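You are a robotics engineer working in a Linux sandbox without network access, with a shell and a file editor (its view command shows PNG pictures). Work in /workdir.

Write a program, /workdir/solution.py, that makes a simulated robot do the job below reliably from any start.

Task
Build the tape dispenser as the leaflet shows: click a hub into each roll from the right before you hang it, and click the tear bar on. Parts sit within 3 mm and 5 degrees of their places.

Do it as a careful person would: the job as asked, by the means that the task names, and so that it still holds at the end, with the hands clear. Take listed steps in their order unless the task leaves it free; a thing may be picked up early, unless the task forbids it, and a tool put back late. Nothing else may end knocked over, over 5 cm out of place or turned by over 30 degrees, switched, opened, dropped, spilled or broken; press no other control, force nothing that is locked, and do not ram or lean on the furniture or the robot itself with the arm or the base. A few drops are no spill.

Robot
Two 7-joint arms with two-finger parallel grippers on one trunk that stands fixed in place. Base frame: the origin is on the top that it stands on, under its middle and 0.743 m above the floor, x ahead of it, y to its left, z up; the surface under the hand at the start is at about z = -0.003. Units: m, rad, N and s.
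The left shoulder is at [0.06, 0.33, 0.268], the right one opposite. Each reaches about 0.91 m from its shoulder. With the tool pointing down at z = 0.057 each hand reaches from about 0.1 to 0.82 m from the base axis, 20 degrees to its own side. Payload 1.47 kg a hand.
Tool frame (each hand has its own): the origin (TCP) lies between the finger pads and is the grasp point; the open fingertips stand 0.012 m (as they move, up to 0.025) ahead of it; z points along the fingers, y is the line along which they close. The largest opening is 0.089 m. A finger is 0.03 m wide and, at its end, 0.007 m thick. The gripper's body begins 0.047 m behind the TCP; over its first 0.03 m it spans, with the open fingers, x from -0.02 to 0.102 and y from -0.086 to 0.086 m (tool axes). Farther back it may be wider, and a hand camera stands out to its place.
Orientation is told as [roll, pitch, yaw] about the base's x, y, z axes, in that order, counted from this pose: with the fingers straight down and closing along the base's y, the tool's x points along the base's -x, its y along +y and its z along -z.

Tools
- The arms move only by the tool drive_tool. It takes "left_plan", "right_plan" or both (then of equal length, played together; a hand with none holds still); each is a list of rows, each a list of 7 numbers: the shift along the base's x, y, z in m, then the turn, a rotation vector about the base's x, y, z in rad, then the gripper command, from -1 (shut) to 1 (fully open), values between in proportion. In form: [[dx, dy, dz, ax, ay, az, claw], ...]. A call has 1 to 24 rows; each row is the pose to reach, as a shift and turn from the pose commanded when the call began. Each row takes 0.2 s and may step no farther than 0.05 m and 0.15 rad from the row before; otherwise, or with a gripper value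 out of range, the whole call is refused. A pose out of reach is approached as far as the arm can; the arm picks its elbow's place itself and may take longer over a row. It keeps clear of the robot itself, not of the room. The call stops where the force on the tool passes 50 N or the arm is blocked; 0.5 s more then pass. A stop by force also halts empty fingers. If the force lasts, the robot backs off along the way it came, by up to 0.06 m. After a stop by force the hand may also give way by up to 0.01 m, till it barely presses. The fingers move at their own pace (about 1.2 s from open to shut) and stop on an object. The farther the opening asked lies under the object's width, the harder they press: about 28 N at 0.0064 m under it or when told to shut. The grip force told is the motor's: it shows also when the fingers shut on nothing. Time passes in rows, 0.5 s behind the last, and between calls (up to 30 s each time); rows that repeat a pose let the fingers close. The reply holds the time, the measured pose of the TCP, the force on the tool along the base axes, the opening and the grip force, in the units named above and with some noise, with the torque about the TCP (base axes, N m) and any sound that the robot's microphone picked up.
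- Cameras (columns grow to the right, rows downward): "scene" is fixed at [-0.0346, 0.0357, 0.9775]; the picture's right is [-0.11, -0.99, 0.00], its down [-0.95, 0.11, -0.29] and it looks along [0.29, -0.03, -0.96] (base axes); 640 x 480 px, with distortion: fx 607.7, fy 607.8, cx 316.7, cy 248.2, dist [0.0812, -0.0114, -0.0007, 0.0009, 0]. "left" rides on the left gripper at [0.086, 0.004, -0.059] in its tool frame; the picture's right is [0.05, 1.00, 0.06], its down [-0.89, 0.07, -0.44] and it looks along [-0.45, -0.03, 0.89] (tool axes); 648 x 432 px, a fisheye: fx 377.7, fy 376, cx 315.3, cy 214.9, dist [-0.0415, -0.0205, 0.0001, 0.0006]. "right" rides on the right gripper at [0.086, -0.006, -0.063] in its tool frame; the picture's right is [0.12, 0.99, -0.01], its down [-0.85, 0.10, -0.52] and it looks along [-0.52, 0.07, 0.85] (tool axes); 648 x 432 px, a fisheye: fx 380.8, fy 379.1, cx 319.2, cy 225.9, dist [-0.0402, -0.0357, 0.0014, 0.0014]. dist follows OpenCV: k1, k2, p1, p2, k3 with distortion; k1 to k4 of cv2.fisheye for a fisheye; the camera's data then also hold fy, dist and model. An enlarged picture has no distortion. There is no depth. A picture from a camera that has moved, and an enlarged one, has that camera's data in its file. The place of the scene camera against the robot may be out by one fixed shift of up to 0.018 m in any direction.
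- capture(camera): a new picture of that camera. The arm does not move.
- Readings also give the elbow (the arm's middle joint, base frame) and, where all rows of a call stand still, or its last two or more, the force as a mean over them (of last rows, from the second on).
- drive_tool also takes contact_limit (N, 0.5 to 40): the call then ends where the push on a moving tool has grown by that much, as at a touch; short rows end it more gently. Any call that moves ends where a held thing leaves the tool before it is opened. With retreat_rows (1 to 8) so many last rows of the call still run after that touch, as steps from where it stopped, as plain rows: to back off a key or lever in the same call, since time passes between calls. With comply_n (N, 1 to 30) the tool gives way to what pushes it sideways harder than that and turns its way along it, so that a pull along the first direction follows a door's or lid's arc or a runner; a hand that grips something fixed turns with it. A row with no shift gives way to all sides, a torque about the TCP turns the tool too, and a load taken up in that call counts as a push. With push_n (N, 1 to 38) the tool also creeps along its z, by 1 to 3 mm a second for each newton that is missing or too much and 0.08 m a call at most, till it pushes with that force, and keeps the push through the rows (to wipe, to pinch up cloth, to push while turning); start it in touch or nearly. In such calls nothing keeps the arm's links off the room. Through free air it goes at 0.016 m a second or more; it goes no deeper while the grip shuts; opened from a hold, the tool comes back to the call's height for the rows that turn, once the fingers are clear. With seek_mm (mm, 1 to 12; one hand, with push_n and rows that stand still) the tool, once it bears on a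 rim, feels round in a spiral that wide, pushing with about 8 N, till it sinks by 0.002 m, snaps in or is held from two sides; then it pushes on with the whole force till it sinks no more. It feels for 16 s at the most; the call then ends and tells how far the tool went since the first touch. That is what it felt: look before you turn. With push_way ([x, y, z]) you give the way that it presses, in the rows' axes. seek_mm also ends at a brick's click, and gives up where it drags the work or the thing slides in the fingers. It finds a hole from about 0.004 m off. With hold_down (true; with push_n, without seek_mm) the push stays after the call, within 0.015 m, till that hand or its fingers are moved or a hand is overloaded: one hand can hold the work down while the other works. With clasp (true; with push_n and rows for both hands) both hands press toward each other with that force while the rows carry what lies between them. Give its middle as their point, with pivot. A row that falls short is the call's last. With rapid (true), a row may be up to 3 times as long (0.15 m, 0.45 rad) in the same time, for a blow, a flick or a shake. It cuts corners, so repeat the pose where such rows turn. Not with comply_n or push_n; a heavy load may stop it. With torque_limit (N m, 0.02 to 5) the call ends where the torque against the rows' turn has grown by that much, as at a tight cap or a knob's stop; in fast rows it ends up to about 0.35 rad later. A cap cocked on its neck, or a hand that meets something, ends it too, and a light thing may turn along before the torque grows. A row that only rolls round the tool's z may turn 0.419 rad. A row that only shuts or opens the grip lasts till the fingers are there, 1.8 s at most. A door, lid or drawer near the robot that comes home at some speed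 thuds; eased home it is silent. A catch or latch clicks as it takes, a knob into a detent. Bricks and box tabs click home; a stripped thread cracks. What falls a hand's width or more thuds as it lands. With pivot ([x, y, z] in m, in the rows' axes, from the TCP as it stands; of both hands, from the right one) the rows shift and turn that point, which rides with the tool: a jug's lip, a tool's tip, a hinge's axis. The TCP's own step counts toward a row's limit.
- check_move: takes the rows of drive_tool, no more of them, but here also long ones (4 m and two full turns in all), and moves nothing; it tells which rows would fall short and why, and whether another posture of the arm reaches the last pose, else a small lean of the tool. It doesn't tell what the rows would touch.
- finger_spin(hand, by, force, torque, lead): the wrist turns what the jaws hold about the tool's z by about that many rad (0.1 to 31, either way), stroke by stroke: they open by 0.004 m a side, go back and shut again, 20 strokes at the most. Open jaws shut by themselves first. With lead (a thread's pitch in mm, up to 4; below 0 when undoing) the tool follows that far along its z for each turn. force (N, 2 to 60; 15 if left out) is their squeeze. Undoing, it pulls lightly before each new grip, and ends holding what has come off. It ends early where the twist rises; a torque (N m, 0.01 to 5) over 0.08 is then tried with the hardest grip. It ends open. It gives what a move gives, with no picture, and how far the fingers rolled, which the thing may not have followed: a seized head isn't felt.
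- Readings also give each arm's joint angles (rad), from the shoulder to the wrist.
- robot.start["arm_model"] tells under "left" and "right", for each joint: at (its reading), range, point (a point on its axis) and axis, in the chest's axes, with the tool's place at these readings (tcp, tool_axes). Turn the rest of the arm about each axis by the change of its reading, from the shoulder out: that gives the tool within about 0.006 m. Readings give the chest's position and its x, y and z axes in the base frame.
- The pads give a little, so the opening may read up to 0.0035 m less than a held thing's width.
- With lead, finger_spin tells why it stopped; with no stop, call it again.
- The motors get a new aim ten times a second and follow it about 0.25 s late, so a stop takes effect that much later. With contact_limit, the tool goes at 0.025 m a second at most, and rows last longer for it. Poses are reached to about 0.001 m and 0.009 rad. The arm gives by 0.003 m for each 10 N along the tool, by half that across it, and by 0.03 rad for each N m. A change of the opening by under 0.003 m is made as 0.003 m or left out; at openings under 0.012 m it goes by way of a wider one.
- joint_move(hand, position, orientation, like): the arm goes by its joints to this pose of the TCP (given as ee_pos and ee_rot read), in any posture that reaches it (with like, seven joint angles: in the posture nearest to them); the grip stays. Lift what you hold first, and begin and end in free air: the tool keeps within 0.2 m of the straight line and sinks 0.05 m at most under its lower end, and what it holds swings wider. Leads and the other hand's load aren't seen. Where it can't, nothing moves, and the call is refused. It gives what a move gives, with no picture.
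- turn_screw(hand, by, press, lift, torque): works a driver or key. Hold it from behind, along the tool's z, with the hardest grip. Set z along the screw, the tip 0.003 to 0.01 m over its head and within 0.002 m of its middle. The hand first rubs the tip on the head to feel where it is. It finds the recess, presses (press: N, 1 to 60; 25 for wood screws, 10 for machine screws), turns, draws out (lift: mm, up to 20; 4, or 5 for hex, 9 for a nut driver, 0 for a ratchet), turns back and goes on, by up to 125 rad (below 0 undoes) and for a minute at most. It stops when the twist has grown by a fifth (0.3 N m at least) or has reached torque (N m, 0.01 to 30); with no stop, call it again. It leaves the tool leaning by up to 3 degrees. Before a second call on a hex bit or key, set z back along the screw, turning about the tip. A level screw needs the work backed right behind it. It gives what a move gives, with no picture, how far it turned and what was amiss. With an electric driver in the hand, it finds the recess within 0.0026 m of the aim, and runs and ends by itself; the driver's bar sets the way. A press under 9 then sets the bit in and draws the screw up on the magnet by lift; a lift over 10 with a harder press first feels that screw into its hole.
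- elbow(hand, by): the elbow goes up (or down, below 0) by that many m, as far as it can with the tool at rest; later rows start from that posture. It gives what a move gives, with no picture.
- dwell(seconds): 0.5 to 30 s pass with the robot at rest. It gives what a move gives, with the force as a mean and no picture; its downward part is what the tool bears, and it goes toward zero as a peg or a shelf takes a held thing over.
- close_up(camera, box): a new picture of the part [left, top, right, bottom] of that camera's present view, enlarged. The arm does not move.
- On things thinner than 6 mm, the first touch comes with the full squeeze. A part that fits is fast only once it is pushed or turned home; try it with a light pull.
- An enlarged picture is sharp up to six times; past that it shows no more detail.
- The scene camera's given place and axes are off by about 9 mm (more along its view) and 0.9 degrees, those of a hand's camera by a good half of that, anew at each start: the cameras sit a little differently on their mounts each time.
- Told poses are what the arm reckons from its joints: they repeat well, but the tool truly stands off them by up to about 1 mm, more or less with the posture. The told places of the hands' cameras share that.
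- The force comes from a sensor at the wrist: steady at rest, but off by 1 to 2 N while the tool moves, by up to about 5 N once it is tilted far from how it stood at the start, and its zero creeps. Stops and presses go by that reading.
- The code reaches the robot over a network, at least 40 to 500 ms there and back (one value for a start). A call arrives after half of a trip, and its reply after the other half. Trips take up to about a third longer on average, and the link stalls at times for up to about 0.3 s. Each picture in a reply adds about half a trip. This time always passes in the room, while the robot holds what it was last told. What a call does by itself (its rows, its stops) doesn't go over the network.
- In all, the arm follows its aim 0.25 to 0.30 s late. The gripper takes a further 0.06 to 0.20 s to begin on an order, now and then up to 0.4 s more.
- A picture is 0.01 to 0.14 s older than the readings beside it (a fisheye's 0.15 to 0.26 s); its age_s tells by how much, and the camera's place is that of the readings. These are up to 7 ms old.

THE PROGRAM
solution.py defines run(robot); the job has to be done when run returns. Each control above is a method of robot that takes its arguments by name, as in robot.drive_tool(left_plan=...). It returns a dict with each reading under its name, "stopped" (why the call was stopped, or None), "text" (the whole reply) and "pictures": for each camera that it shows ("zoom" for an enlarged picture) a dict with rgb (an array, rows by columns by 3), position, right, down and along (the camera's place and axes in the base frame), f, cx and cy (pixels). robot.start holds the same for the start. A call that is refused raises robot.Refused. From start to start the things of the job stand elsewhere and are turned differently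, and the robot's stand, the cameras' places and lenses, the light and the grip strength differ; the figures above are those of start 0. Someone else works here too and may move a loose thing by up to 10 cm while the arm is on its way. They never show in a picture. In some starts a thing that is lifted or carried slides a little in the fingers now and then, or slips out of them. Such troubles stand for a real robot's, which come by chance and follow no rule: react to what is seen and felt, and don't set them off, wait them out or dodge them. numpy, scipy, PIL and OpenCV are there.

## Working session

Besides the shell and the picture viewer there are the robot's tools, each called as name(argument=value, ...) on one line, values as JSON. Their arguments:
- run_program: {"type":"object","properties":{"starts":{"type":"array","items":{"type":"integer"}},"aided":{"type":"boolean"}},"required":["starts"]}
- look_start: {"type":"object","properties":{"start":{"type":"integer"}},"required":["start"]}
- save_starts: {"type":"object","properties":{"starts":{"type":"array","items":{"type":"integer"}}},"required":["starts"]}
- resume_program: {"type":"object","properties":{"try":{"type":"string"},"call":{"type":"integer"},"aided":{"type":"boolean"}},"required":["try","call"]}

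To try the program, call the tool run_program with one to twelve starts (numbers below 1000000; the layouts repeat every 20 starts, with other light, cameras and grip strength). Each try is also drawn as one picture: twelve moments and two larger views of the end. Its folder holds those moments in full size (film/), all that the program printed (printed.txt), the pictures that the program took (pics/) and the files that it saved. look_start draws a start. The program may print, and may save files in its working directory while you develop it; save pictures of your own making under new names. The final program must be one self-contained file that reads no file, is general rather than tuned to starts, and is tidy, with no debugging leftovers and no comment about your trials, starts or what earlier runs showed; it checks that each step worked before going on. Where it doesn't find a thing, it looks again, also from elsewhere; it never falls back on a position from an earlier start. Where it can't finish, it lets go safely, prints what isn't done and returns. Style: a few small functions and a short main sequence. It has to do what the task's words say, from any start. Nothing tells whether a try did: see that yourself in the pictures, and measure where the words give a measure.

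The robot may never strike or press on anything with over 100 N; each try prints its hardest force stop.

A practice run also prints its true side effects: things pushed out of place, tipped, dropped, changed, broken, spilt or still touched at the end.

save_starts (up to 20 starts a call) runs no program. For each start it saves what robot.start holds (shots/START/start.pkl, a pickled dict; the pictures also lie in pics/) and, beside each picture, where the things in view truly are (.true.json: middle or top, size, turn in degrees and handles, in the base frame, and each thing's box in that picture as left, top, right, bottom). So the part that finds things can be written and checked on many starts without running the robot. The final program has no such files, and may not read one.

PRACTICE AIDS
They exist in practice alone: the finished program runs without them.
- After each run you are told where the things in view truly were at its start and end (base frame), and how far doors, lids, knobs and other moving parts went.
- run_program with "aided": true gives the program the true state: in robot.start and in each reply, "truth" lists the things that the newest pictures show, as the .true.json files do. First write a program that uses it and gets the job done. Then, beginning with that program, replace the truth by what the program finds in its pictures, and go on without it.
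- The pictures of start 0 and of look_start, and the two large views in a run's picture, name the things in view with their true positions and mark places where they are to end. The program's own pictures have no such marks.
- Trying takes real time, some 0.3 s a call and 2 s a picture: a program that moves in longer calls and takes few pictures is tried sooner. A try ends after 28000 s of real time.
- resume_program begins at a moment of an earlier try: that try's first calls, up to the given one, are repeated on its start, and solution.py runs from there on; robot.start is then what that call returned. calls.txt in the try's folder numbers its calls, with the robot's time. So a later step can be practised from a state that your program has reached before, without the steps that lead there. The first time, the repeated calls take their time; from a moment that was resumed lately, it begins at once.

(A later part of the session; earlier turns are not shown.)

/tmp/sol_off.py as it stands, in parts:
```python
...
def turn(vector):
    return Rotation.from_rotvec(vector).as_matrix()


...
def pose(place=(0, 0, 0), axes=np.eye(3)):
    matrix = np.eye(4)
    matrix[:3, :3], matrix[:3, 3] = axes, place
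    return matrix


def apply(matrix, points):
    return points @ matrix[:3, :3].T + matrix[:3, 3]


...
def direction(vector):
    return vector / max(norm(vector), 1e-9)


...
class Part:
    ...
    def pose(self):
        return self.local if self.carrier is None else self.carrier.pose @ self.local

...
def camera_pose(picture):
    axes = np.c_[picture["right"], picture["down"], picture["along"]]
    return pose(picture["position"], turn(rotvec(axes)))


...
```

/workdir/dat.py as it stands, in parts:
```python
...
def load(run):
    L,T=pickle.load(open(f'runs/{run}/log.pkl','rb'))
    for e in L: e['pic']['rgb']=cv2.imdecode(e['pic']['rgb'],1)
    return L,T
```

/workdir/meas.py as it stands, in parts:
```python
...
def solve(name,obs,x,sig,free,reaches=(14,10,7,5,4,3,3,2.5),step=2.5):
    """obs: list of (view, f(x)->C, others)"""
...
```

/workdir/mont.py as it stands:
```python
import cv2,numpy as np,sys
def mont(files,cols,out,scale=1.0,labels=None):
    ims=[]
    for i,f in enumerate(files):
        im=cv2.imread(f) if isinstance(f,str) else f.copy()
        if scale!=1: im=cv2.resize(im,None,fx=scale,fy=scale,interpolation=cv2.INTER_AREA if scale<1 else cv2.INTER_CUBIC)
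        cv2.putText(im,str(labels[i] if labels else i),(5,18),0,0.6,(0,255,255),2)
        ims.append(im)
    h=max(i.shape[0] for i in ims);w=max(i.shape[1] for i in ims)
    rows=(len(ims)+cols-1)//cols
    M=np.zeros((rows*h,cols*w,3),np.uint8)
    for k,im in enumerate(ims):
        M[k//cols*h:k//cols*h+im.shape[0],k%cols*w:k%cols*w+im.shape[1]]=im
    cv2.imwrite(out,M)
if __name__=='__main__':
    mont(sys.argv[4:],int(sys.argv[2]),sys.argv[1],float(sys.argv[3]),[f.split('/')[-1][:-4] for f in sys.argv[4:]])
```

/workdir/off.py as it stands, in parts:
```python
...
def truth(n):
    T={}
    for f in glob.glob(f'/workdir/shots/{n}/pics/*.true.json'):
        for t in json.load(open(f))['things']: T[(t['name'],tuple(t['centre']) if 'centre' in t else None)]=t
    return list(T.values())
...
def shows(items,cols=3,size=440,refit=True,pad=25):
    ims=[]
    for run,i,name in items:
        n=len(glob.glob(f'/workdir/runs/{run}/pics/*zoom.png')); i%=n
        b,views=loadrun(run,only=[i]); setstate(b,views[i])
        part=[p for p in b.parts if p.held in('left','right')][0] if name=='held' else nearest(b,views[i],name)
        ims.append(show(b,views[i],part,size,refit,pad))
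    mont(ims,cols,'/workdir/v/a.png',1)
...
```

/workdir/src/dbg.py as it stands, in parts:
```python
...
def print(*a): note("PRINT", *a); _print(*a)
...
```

View /workdir/v/a.png

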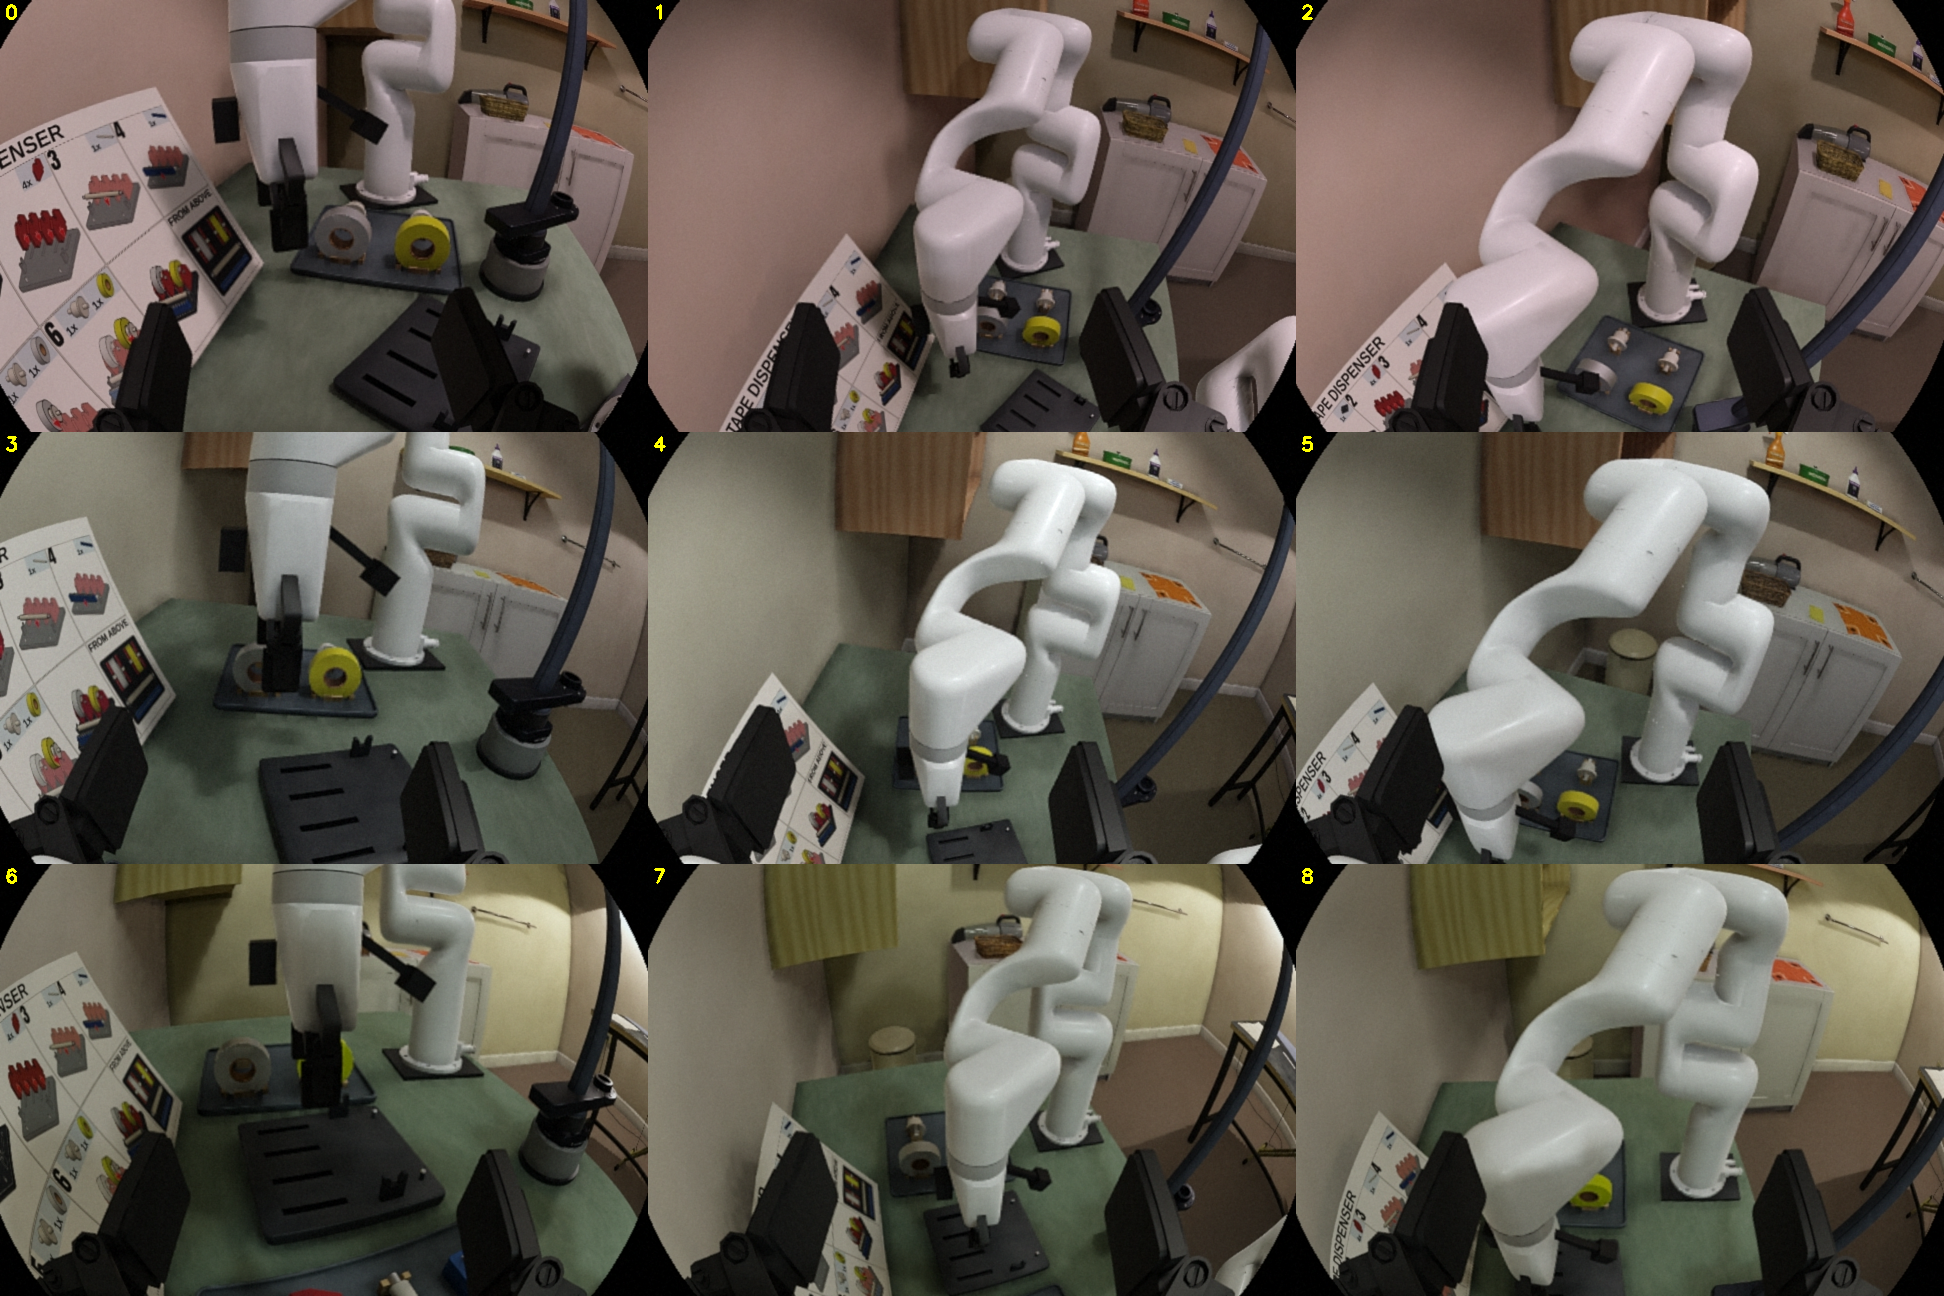

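```bash
cd /workdir; cat > t1.py <<'E'
from off import *
def ray(run,k,px):
    f=sorted(glob.glob(f'runs/{run}/pics/*left.json'))[1:][k]; c=json.load(open(f)); c=c.get('camera',c)
    K=np.array([[c['f'],0,c['cx']],[0,c['fy'],c['cy']],[0,0,1]])
    u=cv2.fisheye.undistortPoints(np.array([[px]],float),K,np.array(c['dist']))[0,0]
    P=camera_pose(c); return P[:3,3],direction(P[:3,:3]@np.r_[u,1])
def tri(rays):
    A=sum(np.eye(3)-np.outer(d,d) for o,d in rays); return np.linalg.solve(A,sum((np.eye(3)-np.outer(d,d))@o for o,d in rays))
def room(n):
    T=truth(n%20); lf=[t for t in T if 'leaflet' in t['name']][0]; ba=[t for t in T if 'base' in t['name']][0]
    R=pose(np.array(lf['centre'])*(1,1,0),turn(Z*np.radians(lf['yaw']+90))); y=apply(inv(R),np.array(ba['centre']))
    print('base rel leaflet',y, [(t['name'][:12],apply(inv(R),np.array(t['centre']))[:2]-(0,y[1])) for t in T if 'tray' in t['name'] or 'tub' in t['name']]); return R@pose((0,y[1],0))
def onz(r,z): return r[0]+r[1]*(z-r[0][2])/r[1][2]
r='023_start18'; R=room(18); P=np.array([tri([ray(r,0,(115,38)),ray(r,1,(127,104)),ray(r,2,(122,104))]),tri([ray(r,0,(241,19)),ray(r,1,(249,82)),ray(r,2,(247,91))])]); print(P,apply(inv(R),P))
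r='023_start3'; R=room(3); p=tri([ray(r,0,(183,36)),ray(r,1,(188,97)),ray(r,2,(187,105))]); P=np.array([p,onz(ray(r,1,(314,107)),p[2])]); print(P,apply(inv(R),P))
r='023_start29';q='022_start29'; R=room(29); p=tri([ray(q,1,(190,157)),ray(r,1,(264,94)),ray(r,2,(266,105))])
def onplane(r,p,n): return r[0]+r[1]*((p-r[0])@n)/(r[1]@n)
P=np.array([p,onplane(ray(q,1,(316,152)),p,R[:3,1]),onplane(ray(q,0,(445,100)),p,R[:3,1])]); print(P,apply(inv(R),P))
for n in range(20): print(n,end=' '); R=room(n); print('    shoulder',apply(inv(R),np.array([.06,-.33,0]))[:2])
E
python t1.py | sed 's/array//g'
```

```text
base rel leaflet [-0.284 -0.033  0.018] [('reflective t', ([-0.258, -0.254])), ('dispenser pa', ([-0.274,  0.261]))]
[[ 0.774 -0.623  0.359]
 [ 0.437 -0.667  0.358]] [[ 0.145 -0.603  0.359]
 [-0.195 -0.622  0.358]]
base rel leaflet [-0.35  -0.045  0.015] [('dispenser pa', ([-0.24 ,  0.242])), ('reflective t', ([-0.262, -0.267]))]
[[ 0.554 -0.694  0.358]
 [ 0.22  -0.614  0.358]] [[ 0.122 -0.648  0.358]
 [-0.222 -0.651  0.358]]
base rel leaflet [-0.358 -0.062  0.015] [('dispenser pa', ([-0.264,  0.249])), ('ironing tub', ([-0.218,  0.581]))]
[[ 0.282 -0.636  0.358]
 [ 0.018 -0.477  0.356]
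 [ 0.01  -0.472  0.353]] [[ 0.101 -0.592  0.358]
 [-0.207 -0.592  0.356]
 [-0.216 -0.592  0.353]]
0 base rel leaflet [-0.282 -0.047  0.021] [('dispenser pa', ([-0.261,  0.301])), ('reflective t', ([-0.25 , -0.235])), ('ironing tub', ([-0.18 ,  0.588]))]
    shoulder [-0.495 -0.291]
1 base rel leaflet [-0.362  0.011  0.018] [('reflective t', ([-0.269, -0.246])), ('dispenser pa', ([-0.235,  0.266]))]
    shoulder [-0.483 -0.205]
2 base rel leaflet [-0.252  0.034  0.024] [('dispenser pa', ([-0.241,  0.231])), ('reflective t', ([-0.252, -0.265]))]
    shoulder [-0.487 -0.304]
3 base rel leaflet [-0.35  -0.045  0.015] [('dispenser pa', ([-0.24 ,  0.242])), ('reflective t', ([-0.262, -0.267]))]
    shoulder [-0.445 -0.414]
4 base rel leaflet [-0.232  0.023  0.017] [('dispenser pa', ([-0.247,  0.253])), ('ironing tub', ([-0.232,  0.569])), ('reflective t', ([-0.253, -0.248]))]
    shoulder [-0.589 -0.378]
5 base rel leaflet [-0.274 -0.003  0.016] [('reflective t', ([-0.266, -0.213])), ('dispenser pa', ([-0.241,  0.299])), ('ironing tub', ([-0.175,  0.605]))]
    shoulder [-0.614 -0.203]
6 base rel leaflet [-0.234 -0.031  0.019] [('dispenser pa', ([-0.271,  0.273])), ('reflective t', ([-0.26 , -0.245])), ('ironing tub', ([-0.216,  0.575]))]
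    shoulder [-0.501 -0.402]
7 base rel leaflet [-0.308  0.003  0.021] [('reflective t', ([-0.244, -0.256])), ('dispenser pa', ([-0.239,  0.244]))]
    shoulder [-0.46  -0.355]
8 base rel leaflet [-0.253  0.086  0.024] [('reflective t', ([-0.264, -0.261])), ('dispenser pa', ([-0.253,  0.265]))]
    shoulder [-0.499 -0.312]
9 base rel leaflet [-0.358 -0.062  0.015] [('dispenser pa', ([-0.264,  0.249])), ('ironing tub', ([-0.218,  0.581]))]
    shoulder [-0.246 -0.445]
10 base rel leaflet [-0.323 -0.068  0.015] [('dispenser pa', ([-0.257,  0.243])), ('reflective t', ([-0.259, -0.268]))]
    shoulder [-0.502 -0.254]
11 base rel leaflet [-0.354 -0.045  0.022] [('reflective t', ([-0.264, -0.222])), ('dispenser pa', ([-0.277,  0.264]))]
    shoulder [-0.587 -0.204]
12 base rel leaflet [-0.24   0.03   0.019] [('dispenser pa', ([-0.257,  0.258])), ('reflective t', ([-0.256, -0.251]))]
    shoulder [-0.597 -0.255]
13 base rel leaflet [-0.278  0.007  0.023] [('dispenser pa', ([-0.27 ,  0.269])), ('reflective t', ([-0.241, -0.245]))]
    shoulder [-0.478 -0.378]
14 base rel leaflet [-0.235  0.013  0.019] [('dispenser pa', ([-0.248,  0.261])), ('reflective t', ([-0.255, -0.241])), ('ironing tub', ([-0.182,  0.58 ]))]
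    shoulder [-0.474 -0.312]
15 base rel leaflet [-0.258  0.056  0.014] [('dispenser pa', ([-0.254,  0.255])), ('reflective t', ([-0.257, -0.264])), ('ironing tub', ([-0.197,  0.566]))]
    shoulder [-0.459 -0.323]
16 base rel leaflet [-0.335  0.095  0.019] [('dispenser pa', ([-0.264,  0.291])), ('reflective t', ([-0.276, -0.234])), ('ironing tub', ([-0.191,  0.598]))]
    shoulder [-0.497 -0.371]
17 base rel leaflet [-0.386  0.091  0.015] [('dispenser pa', ([-0.259,  0.262])), ('reflective t', ([-0.282, -0.254])), ('ironing tub', ([-0.177,  0.56 ]))]
    shoulder [-0.493 -0.365]
18 base rel leaflet [-0.284 -0.033  0.018] [('reflective t', ([-0.258, -0.254])), ('dispenser pa', ([-0.274,  0.261]))]
    shoulder [-0.547 -0.26 ]
19 base rel leaflet [-0.306 -0.006  0.018] [('dispenser pa', ([-0.259,  0.296])), ('reflective t', ([-0.24, -0.26]))]
    shoulder [-0.474 -0.361]
```

```bash
cd /workdir; grep END runs/021_start9/log.txt; grep -E "found" runs/021_start7/log.txt | head -12; python - <<'E'
from off import *
for n in (7,9):
  for t in truth(n):
    if any(k in t['name'] for k in ('bar','hub','base','silver','roller')): print(n,{k:v for k,v in t.items() if k!='box'})
for n in range(20): print(n,sum(any(k in t['name'] for k in ('plate','bar','hub','base','roll')) for t in truth(n)),end='; ')
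E
```

```text
END base [192.6 109.2 10.9] [-0.854 -0.52 -0.001] 0.964
END side plate [444.9 220.1 35.3] [0.506 0.862 0.017] 0.964
END side plate [469 239.6 35] [0.483 0.876 -0.004] 0.964
END side plate [494.1 304.4 34.2] [0.51 0.86 0.01] 0.964
END tear bar [339.2 314 11.9] [0.679 0.734 -0.002] 0.964
END guide roller [387.2 295.8 7.32] [0.508 0.861 -0] 0.964
END yellow roll [130 -74.6 37.7] [0.52 0.854 -0.005] 0.964
END silver roll [226.4 -132.7 38] [-0.518 -0.855 0.005] 0.964
END hub [79.1 -159.1 24.9] [0.513 0.858 -0.008] 0.964
END hub [174 -220.2 24.1] [0.522 0.853 -0.001] 0.964
found side plate [0.43 0.159 0.041] [-0.004 0.003 1.03]
found side plate [0.442 0.182 0.04] [0.007 0 1.03]
found side plate [0.451 0.255 0.04] [0.004 0 1.03]
found side plate [0.464 0.283 0.04] [0.013 -0.002 1.03]
found tear bar [0.294 0.211 0.01] [0.002 1.03 0.007]
found guide roller [0.357 0.227 0.014] [0.006 0.02 1.03]
found yellow roll [0.235 -0.209 0.045] [0.005 0.064 1.02]
found silver roll [0.354 -0.22 0.044] [0.005 -0.028 1.02]
found hub [0.346 -0.328 0.03] [-0.01 -0.006 1.03]
found hub [0.227 -0.318 0.03] [0.026 -0.027 1.02]
found hub [0.346 -0.331 0.029] [-0.026 0.049 1.02]
7 {'name': 'tape dispenser base', 'centre': [0.271, -0.007, 0.021], 'size': [0.185, 0.185, 0.049], 'yaw': 148.0, 'tilt': 0, 'foot_top_z': [-0.004, 0.045]}
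7 {'name': 'guide roller', 'centre': [0.356, 0.226, 0.019], 'size': [0.016, 0.016, 0.167], 'yaw': 168.0, 'tilt': 90, 'foot_top_z': [0.009, 0.028]}
7 {'name': 'silver reflective tape roll', 'centre': [0.354, -0.219, 0.043], 'size': [0.082, 0.082, 0.026], 'yaw': -5.0, 'tilt': 90, 'foot_top_z': [0.0, 0.087]}
7 {'name': 'tear bar', 'centre': [0.294, 0.211, 0.011], 'size': [0.154, 0.019, 0.03], 'yaw': -113.0, 'tilt': 90, 'foot_top_z': [0.002, 0.021]}
7 {'name': 'tape hub', 'centre': [0.345, -0.327, 0.03], 'size': [0.045, 0.045, 0.06], 'yaw': -5.0, 'tilt': 90, 'foot_top_z': [0.003, 0.056]}
7 {'name': 'tape hub', 'centre': [0.227, -0.317, 0.03], 'size': [0.045, 0.045, 0.06], 'yaw': 175.0, 'tilt': 90, 'foot_top_z': [0.003, 0.056]}
9 {'name': 'tape dispenser base', 'centre': [0.193, 0.109, 0.015], 'size': [0.175, 0.175, 0.047], 'yaw': -149.0, 'tilt': 0, 'foot_top_z': [-0.008, 0.038]}
9 {'name': 'guide roller', 'centre': [0.381, 0.286, 0.013], 'size': [0.016, 0.016, 0.157], 'yaw': 150.0, 'tilt': 90, 'foot_top_z': [0.004, 0.022]}
9 {'name': 'silver reflective tape roll', 'centre': [0.227, -0.133, 0.036], 'size': [0.078, 0.078, 0.024], 'yaw': -31.0, 'tilt': 90, 'foot_top_z': [-0.005, 0.077]}
9 {'name': 'tear bar', 'centre': [0.339, 0.314, 0.011], 'size': [0.146, 0.017, 0.028], 'yaw': -133.0, 'tilt': 0, 'foot_top_z': [-0.003, 0.026]}
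9 {'name': 'tape hub', 'centre': [0.175, -0.22, 0.023], 'size': [0.043, 0.043, 0.056], 'yaw': -31.0, 'tilt': 90, 'foot_top_z': [-0.002, 0.049]}
9 {'name': 'tape hub', 'centre': [0.079, -0.16, 0.023], 'size': [0.043, 0.043, 0.056], 'yaw': -31.0, 'tilt': 90, 'foot_top_z': [-0.002, 0.049]}
0 11; 1 11; 2 11; 3 11; 4 11; 5 11; 6 11; 7 11; 8 11; 9 11; 10 11; 11 11; 12 11; 13 11; 14 11; 15 11; 16 11; 17 11; 18 11; 19 11; 
```

```bash
cd /workdir; for n in 0 7 10; do echo "== $n"; grep -B9 -m2 "PRINT Setback" runs/021_start$n/log.txt | grep -v "  view" | cut -c1-210 | sed 's/ q \[[^]]*\]//'; done
```

```text
== 0
confirm hub [0.802 0.812] [261 240] [-0.029 0.118 0.254 -2.15 12.7 0.12]
  #300 r 532.7 [252.8 -313.3 85.6] [-0.003 0.002 1.69] F [0.0, 0.4, -0.7] w 51.8 
  #301 r 533.9 [253.4 -313 77.5] [0.001 0.002 1.69] F [0.1, 0.1, -0.6] w 51.5 
  #302 r 535.2 [252.2 -313.8 78] [-0.002 -0.005 1.69] F [0.0, 0.3, -0.5] w 51.5 
  #303 r 536.4 [253.2 -313.6 77.9] [-0.002 -0.007 1.69] F [0.1, 0.4, -0.7] w 51.5 
  #304 r 537.7 [252.5 -313.4 77.6] [0 0.002 1.68] F [0.1, 0.3, -0.7] w 51.5 
KEYS {'right hand out of reach, approached as far as the arm can': "row 2 (row 2: the arm would meet the robot's body; short by 0.006 m and 0.0 rad)"}
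  #305 r 538.7 [252.1 -313.4 75.3] [0.002 0.002 1.68] F [0.2, 0.4, -0.7] w 51.5 {'contact_limit': 6} right hand out of reach, approached as far as the arm can: row 2 (row
  #306 r 540 [252.7 -313.1 86.5] [-0.004 -0.007 1.69] F [0.0, 0.3, -0.8] w 51.8 
PRINT Setback: something is in the way of the hub.
== 7
  #251 l 475.6 [340.1 80.9 206.1] [-0.763 -0.382 -0.313] F [-0.2, 0.2, -1.2] w 81.6 
  #252 l 479.2 [341.8 17.9 199] [-1.3 0.398 0.302] F [-0.2, 0.5, -1.0] w 81.6 
  #253 r 480.5 [284.7 -84.6 216.9] [-1.3 -0.396 -2.84] F [1.0, -0.1, 0.0] w 44.4 
  #254 l 482.3 [354.3 -49 181.2] [-1.3 0.398 0.302] F [-0.1, 0.5, -1.0] w 81.6 
fits hub [0.229]
fits hub [0.246 0.233 0.227 0.214]
hold hub 0.229 0.246 [-0.216 -1.99 0.356] [-0.035 -0.034 0.009] [22.3 -1.99 13.3]
PRINT Setback: the hub is not in the hand as it should be.
== 10
compare [[0.593 0.54] [270 199] [0.5 -0.2 -0.1 0.1 -0.2 0.2]] [[0.345 0.75] [202 314] [0.6 -0.4 1.7 -4.6 -10.6 -0.9]]
off [-0.229 -0.215 -0.06] [0 -0.007 0.009]
  #184 l 331.1 [189.4 -111.6 52.1] [0.01 0.002 1.89] F [-0.2, 0.1, -0.5] w 17.5 
KEYS {'stopped in row 9 (left hand)': "the force on the tool changed by as much as was asked; the commanded pose now lies on the row's line, as far along as the tool got"}
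  #185 l 333.6 [188.6 -112.5 40.8] [0.007 0.009 1.89] F [-0.3, -0.1, 1.0] w 17.5 {'contact_limit': 8} stopped in row 9 (left hand): the force on the tool changed by as muc
SHORT tear bar [0.715 -0.61 5.2]
  #186 l 350.9 [187.9 -111.4 40.1] [0.003 0.009 1.9] F [2.2, 4.8, 8.3] w 18.4 {'push_n': 10, 'seek_mm': 3, 'push_way': [-0.0016068094130067855, -0.0028502326797841125, -0.
SOUGHT tear bar [-0.543 -0.891 4.5]
  #187 l 352.7 [187.2 -112 58.7] [0.012 0.002 1.92] F [-0.2, 0.0, -0.8] w 17.5 
PRINT Setback: the tear bar does not go into its place.
--
  #221 l 406 [242.3 -308.3 69.1] [0 0.014 -1.55] F [-0.4, 0.0, -1.0] w 77.2 
chose 0.117 [0.358 -0.393 0.037] [-0.013 0 0] -1.57
  #222 l 409.8 [288.9 80 212.4] [-0.087 -0.374 -1.59] F [-0.7, -0.2, -1.1] w 77.2 
  #223 l 410.6 [288.9 80.2 212.7] [-0.085 -0.373 -1.59] F [-0.5, -0.3, -1.0] w 77.2 
  #224 r 414.1 [428.6 -450.2 178.3] [-0.288 -0.166 3.11] F [0.0, -0.2, -0.3] w 88.8 
  #225 r 417.6 [418.1 -396.5 142.1] [-0.013 0.005 -1.68] F [0.3, 0.2, -0.1] w 88.8 
  #226 r 418.8 [417.5 -392.9 139.4] [-0.003 -0.011 -1.57] F [0.2, 0.3, 0.0] w 88.8 
confirm hub [0.332] [280] [0.705 0.834 2.24 -58.4 -45.7 53.3]
PRINT Setback: the hub is not where it was.
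```

```bash
cd /workdir; for n in 0 5 7 10 17; do echo "== $n"; grep -E "SHORT|SOUGHT|CLICK|INSPECT|PRINT" runs/021_start$n/log.txt | sed -e 's/side plate/pl/; s/guide roller/gr/; s/tear bar/bar/; s/SHORT/S/; s/INSPECT [a-z ]*/I /' | tr '\n' ';' ; echo; done; grep -A24 "  #305" runs/021_start0/log.txt | grep -E "#|chose" | cut -c1-130 | head -16
```

```text
== 0
S pl [0.01 -0.46 10.1];SOUGHT pl [-2.19 0.666 -0.622];I 0.971 0.969 [0.015 0.397 -0.422] 0.181;S pl [-0.01 -0.719 -0.662];I 0.925 0.909 [0.18 0.519 -0.17] 0.212;S pl [0.976 0.079 -0.399];I 0.937 0.94 [-0.013 -0.288 -0.182] 0.505;S pl [0.035 -0.128 10.1];SOUGHT pl [-0.084 3.28 -1.15];I 0.853 0.855 [-0.194 -0.131 -0.182] 0.166;S gr [0.379 -0.01 0.068];I 0.697 0.723 [-0.203 0.116 0.231] 0.13;S bar [0.424 0.329 11.1];SOUGHT bar [0.097 0.062 1.8];CLICK True 23.7;I 0.886 0.799 [0.049 0.974 0.528] 3.03;S hub [-2.14 0.746 -0.122];CLICK True 23.5;S silver roll [0.326 -0.478 -0.57];I 0.668 0.712 [0.671 -0.579 0.231] 0.423;PRINT Setback: something is in the way of the hub.;S hub [-2 0.343 -0.337];CLICK True 18.3;S yellow roll [-0.531 -0.358 -0.444];I 0.829 0.873 [-0.51 -0.595 0.053] 0.051;PRINT The tape dispenser is built.;
== 5
S pl [-1.51 0.222 -0.223];I 0.938 0.961 [-0.348 0.186 0.018] 0.871;S pl [-0.721 -0.057 -0.154];I 0.891 0.885 [0.302 -0.398 -0.32] 0.231;S pl [-0.714 -0.068 -0.336];I 0.908 0.914 [0.313 0.129 -0.297] 0.853;S pl [-1.22 0.005 -0.161];I 0.831 0.852 [0.229 0.096 -0.071] 0.748;S gr [0.111 -0.341 0.564];I 0.845 0.886 [-0.535 0.464 0.089] 0.413;S bar [-1.18 -0.082 2.36];CLICK True 28.3;I 0.829 0.832 [0.014 0.098 0.364] 0.442;S hub [-0.913 0.08 0.446];CLICK True 23.2;S silver roll [-1.34 -1.28 14.2];SOUGHT silver roll [0.805 0.905 -0.033];I 0.743 0.814 [0.465 0.704 0.031] 0.875;S hub [-1.71 -0.292 0.298];CLICK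 True 27.3;S yellow roll [-1.8 -0.213 3.79];I 0.609 0.817 [-0.61 0.534 -0.718] 0.848;PRINT The tape dispenser is built.;
== 7
S pl [-0.354 -0.273 12];SOUGHT pl [-1.87 -0.049 0.584];I 0.938 0.934 [0.136 -0.436 -0.705] 0.296;S pl [-0.619 0.737 0.11];I 0.847 0.865 [-0.505 0.572 -0.208] 0.493;S pl [0.268 0.232 0.359];I 0.947 0.945 [-0.244 0.322 -0.262] 0.44;S pl [0.632 -0.241 -0.095];I 0.936 0.934 [0.352 -0.188 -0.181] 0.709;S gr [-0.549 -0.519 0.538];I 0.747 0.757 [0.065 -0.378 0.578] 0.127;S bar [-0.078 -1.03 2.83];CLICK True 16.5;I 0.836 0.723 [0.147 -1.63 0.45] 7.1;PRINT Setback: the hub is not in the hand as it should be.;S hub [-2.25 0.002 -0.139];CLICK True 29.6;S silver roll [-0.263 0.16 -0.241];I 0.912 0.912 [-0.28 0.171 -0.584] 0.877;S hub [-1.9 0.515 -0.329];CLICK True 30;S yellow roll [-0.139 0.102 0.123];I 0.897 0.909 [0.284 0.347 -0.112] 0.438;PRINT The tape dispenser is built.;
== 10
S pl [1.36 0.213 -0.547];I 0.853 0.853 [-0.246 0.083 -0.619] 0.439;S pl [0.775 0.324 -0.564];I 0.91 0.916 [0.333 -0.554 -0.143] 0.716;S pl [-0.617 -0.154 10.7];SOUGHT pl [1.41 0.721 -0.098];I 0.903 0.894 [-0.167 -0.564 -0.214] 0.282;S pl [0.064 -0.11 10.6];SOUGHT pl [1.96 -0.076 0.1];I 0.877 0.875 [-0.441 0.43 0.262] 0.188;S gr [0.831 0.066 0.411];I 0.852 0.907 [-0.766 -0.305 0.269] 0.372;S bar [0.715 -0.61 5.2];SOUGHT bar [-0.543 -0.891 4.5];PRINT Setback: the bar does not go into its place.;S bar [0.819 -0.707 4.43];CLICK True 16.3;I 0.703 0.731 [1.31 0.519 -0.159] 0.491;PRINT Setback: the hub is not where it was.;S hub [-1.61 0.4 -0.239];CLICK True 17;S yellow roll [0.995 0.395 0.063];I 0.554 0.795 [1.01 0.281 0.102] 0.669;S hub [-1.4 -0.129 -0.133];CLICK True 16.5;S silver roll [1.08 0.206 0.145];I 0.825 0.828 [0.186 0.083 0.426] 0.933;PRINT The tape dispenser is built.;
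== 17
S pl [-1.26 -0.056 8.7];SOUGHT pl [-2.02 0.174 -0.505];I 0.897 0.896 [-0.083 0.179 -0.368] 0.499;S pl [-0.433 -0.066 -0.271];I 0.89 0.88 [-0.306 -0.105 -0.239] 0.249;S pl [-0.321 -0.558 -0.037];I 0.919 0.923 [0.143 -0.482 -0.09] 0.207;S pl [-1.28 -0.064 7.86];SOUGHT pl [-1.23 -0.3 -0.342];I 0.899 0.884 [-0.424 -0.292 0.093] 0.222;S gr [0.837 -0.024 0.494];I 0.853 0.876 [-0.53 -0.132 0.18] 0.24;S bar [-0.11 -0.164 1.84];CLICK True 31.4;I 0.849 0.85 [0.288 -0.035 0.323] 0.691;S hub [-1.87 0.561 0.147];CLICK True 22.2;S silver roll [-1.83 0.641 0.384];I 0.618 0.619 [-1.21 -0.206 -0.311] 1.13;S hub [-1.81 0.139 0.348];CLICK True 21.7;S yellow roll [-0.494 -0.152 0.643];I 0.918 0.915 [-0.331 -0.107 0.054] 0.791;PRINT The tape dispenser is built.;
  #305 r 538.7 [252.1 -313.4 75.3] [0.002 0.002 1.68] F [0.2, 0.4, -0.7] w 51.5 q [-0.2, -0.9, 0.4, 3.2, 0.4, 0.9, 1.3] {'contact_
  #306 r 540 [252.7 -313.1 86.5] [-0.004 -0.007 1.69] F [0.0, 0.3, -0.8] w 51.8 q [-0.2, -0.9, 0.4, 3.1, 0.4, 0.9, 1.3] 
  #307 l 541.2 [289.9 150.4 219.9] [-0.033 -0.393 -1.58] F [0.5, 0.5, -0.7] w 78.1 q [0.5, -0.8, -0.0, 2.8, 0.4, 1.0, 1.8] 
  #308 r 542.8 [252.3 -313.3 156.6] [-0.004 -0.007 1.69] F [0.1, 0.3, -0.8] w 51.8 q [-0.2, -1.1, 0.3, 3.0, 0.3, 1.2, 1.3] 
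chose 0.889 [0.253 -0.313 0.044] [0.003 0 -0] -1.45
  #309 r 546.3 [285.4 -309.7 157.6] [-0.007 -0.003 -2.89] F [0.0, 0.4, -0.7] w 89 q [0.1, -0.9, -0.1, 2.9, -0.0, 1.1, -0.1] 
  #310 r 549.5 [312.4 -306 158] [0 0.004 -1.45] F [-0.2, 0.4, -0.8] w 89 q [0.5, -0.8, -0.4, 2.8, -0.3, 1.0, -1.3] 
  #311 elbow right [-0.086 -0.391 0.52]
  #313 r 552.4 [251.7 -311.7 85.9] [-0.002 -0.005 -1.45] F [0.1, 0.4, -0.5] w 89 q [0.3, -0.9, -0.2, 3.2, -0.2, 0.9, -1.4] 
  #315 r 554.7 [252 -311.7 86.1] [-0.002 -0.005 -1.45] F [0.0, 0.4, -0.4] w 51.8 q [0.3, -0.9, -0.2, 3.2, -0.2, 0.9, -1.4] 
  #316 r 555.9 [252.7 -311.6 78.3] [-0.002 -0.005 -1.45] F [-0.2, 0.4, -0.6] w 51.8 q [0.3, -0.9, -0.4, 3.2, -0.4, 0.9, -1.4] 
  #317 r 558.5 [251.9 -312.1 44.9] [0.001 0.005 -1.45] F [-0.1, 0.4, -0.5] w 51.8 q [0.6, -0.8, -0.9, 3.2, -0.9, 0.8, -1.1] {'cont
  #318 r 560.4 [252.2 -312.1 45.2] [0.001 0.005 -1.45] F [-0.2, 0.1, -0.2] w 42.2 q [0.6, -0.8, -0.9, 3.2, -0.9, 0.8, -1.1] 
  #319 r 561.8 [252.1 -312 70.2] [0.001 0.005 -1.45] F [-0.1, 0.5, -0.9] w 42.2 q [0.6, -1.0, -0.8, 3.1, -0.8, 1.0, -1.1] 
chose 2.25 [0.3 -0.102 0.21] [-1.77 0.156 0] 1.18
  #320 r 565.5 [287.1 -180.1 247] [0.967 1.21 -0.66] F [-0.9, -0.1, -0.9] w 42.2 q [0.7, -1.6, -1.5, 3.1, -0.2, 0.9, -1.6] 
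```

```bash
cd /workdir; grep -B32 -m1 "PRINT Setback" runs/021_start7/log.txt | grep -E "view|#24" | cut -c1-100 | tail -12;  grep -A14 -m1 "PRINT Setback" runs/021_start7/log.txt | cut -c1-100| grep -v view | head -12; v=$(grep -B8 -m1 "PRINT Setback" runs/021_start7/log.txt | grep view | awk '{print $2}' | tr '\n' ' '); python - $v <<'E'
from off import *
a,b=map(int,sys.argv[1:3])
shows([('021_start7',a,'hub'),('021_start7',b,'hub'),('021_start7',a-2,'hub'),('021_start7',a-1,'hub')],4,400,refit=False,pad=70)
E
```

```text
  view 62 right
  #241 r 453 [347.8 -304.1 85] [-0.01 -0.002 1.48] F [0.9, 0.2, 0.4] w 88.9 q [-0.0, -0.4, 0.2, 2.9,
  view 63 right
  #243 r 455.4 [347.5 -304.2 84.9] [-0.01 -0.002 1.48] F [0.9, 0.2, 0.3] w 53.9 q [-0.0, -0.4, 0.2, 
  #244 r 456.7 [347.5 -304.2 77.1] [-0.01 -0.002 1.48] F [0.9, 0.2, 0.5] w 53.9 q [-0.0, -0.3, 0.2, 
  #245 r 458.1 [347.1 -305 78.4] [0.006 -0.002 1.48] F [0.9, 0.5, 0.2] w 53.9 q [-0.0, -0.3, 0.2, 2.
  #246 r 460.9 [347.2 -304.5 43.4] [-0.002 -0.002 1.48] F [0.9, 0.3, 0.3] w 53.9 q [-0.1, -0.2, 0.2,
  #247 r 462.9 [347 -304.5 43.4] [-0.002 -0.002 1.48] F [0.8, 0.3, 0.6] w 44.4 q [-0.1, -0.2, 0.2, 2
  #248 r 464.4 [346.8 -304.5 68.5] [-0.002 -0.002 1.48] F [0.9, 0.4, 0.0] w 44.4 q [-0.1, -0.3, 0.2,
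  #249 r 468.2 [330.4 -229.1 197.9] [-0.217 -0.604 2.34] F [0.9, -0.1, 0.0] w 44.4 q [0.3, -0.4, -0.
  view 64 left
  view 65 right
PRINT Setback: the hub is not in the hand as it should be.
  #257 l 484.9 [354.4 -48.7 181.3] [-1.3 0.396 0.302] F [0.0, 0.4, -1.0] w 81.6 q [0.5, -0.1, 0.2, 2
  #258 r 486.2 [285 -84.8 216.9] [-1.3 -0.396 -2.84] F [1.0, -0.1, 0.0] w 44.4 q [0.5, -0.2, -0.4, 2
  #259 l 488 [341.3 17.9 199] [-1.3 0.398 0.304] F [-0.2, 0.1, -1.0] w 81.6 q [0.4, -0.3, 0.1, 2.8, 
  #260 r 489.8 [312 -147.9 234.3] [-1.3 -0.396 -2.84] F [1.0, -0.1, 0.0] w 44.4 q [0.4, -0.1, -0.5, 
  #261 l 493.6 [340.6 86.7 207.1] [-0.7 -0.419 -0.402] F [0.2, 0.0, -0.8] w 81.6 q [0.3, -0.5, 0.1, 
  #262 l 497.1 [339.9 149.6 214.7] [-0.154 -0.342 -1.61] F [0.3, 0.1, -0.9] w 81.6 q [0.2, -0.4, 0.1
  #263 r 500.7 [331.5 -236.3 195] [-0.147 -0.555 2.24] F [0.9, 0.1, -0.1] w 44.4 q [0.2, -0.4, -0.3,
  #264 r 504.1 [346.8 -304.3 93.2] [-0.007 0.002 1.49] F [1.2, -0.1, 0.4] w 44.4 q [-0.0, -0.4, 0.2,
KEYS {'stopped in row 9 (right hand)': "the force on the tool changed by as much as was asked; the c
  #265 r 506.5 [347.2 -304 76.5] [-0.007 0 1.49] F [0.9, -0.2, 0.1] w 44.4 q [-0.0, -0.3, 0.2, 2.9, 
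  #266 r 508.3 [347 -304.1 76.3] [-0.007 0 1.49] F [0.9, -0.1, 0.3] w 54.3 q [-0.0, -0.3, 0.2, 2.9, 
```

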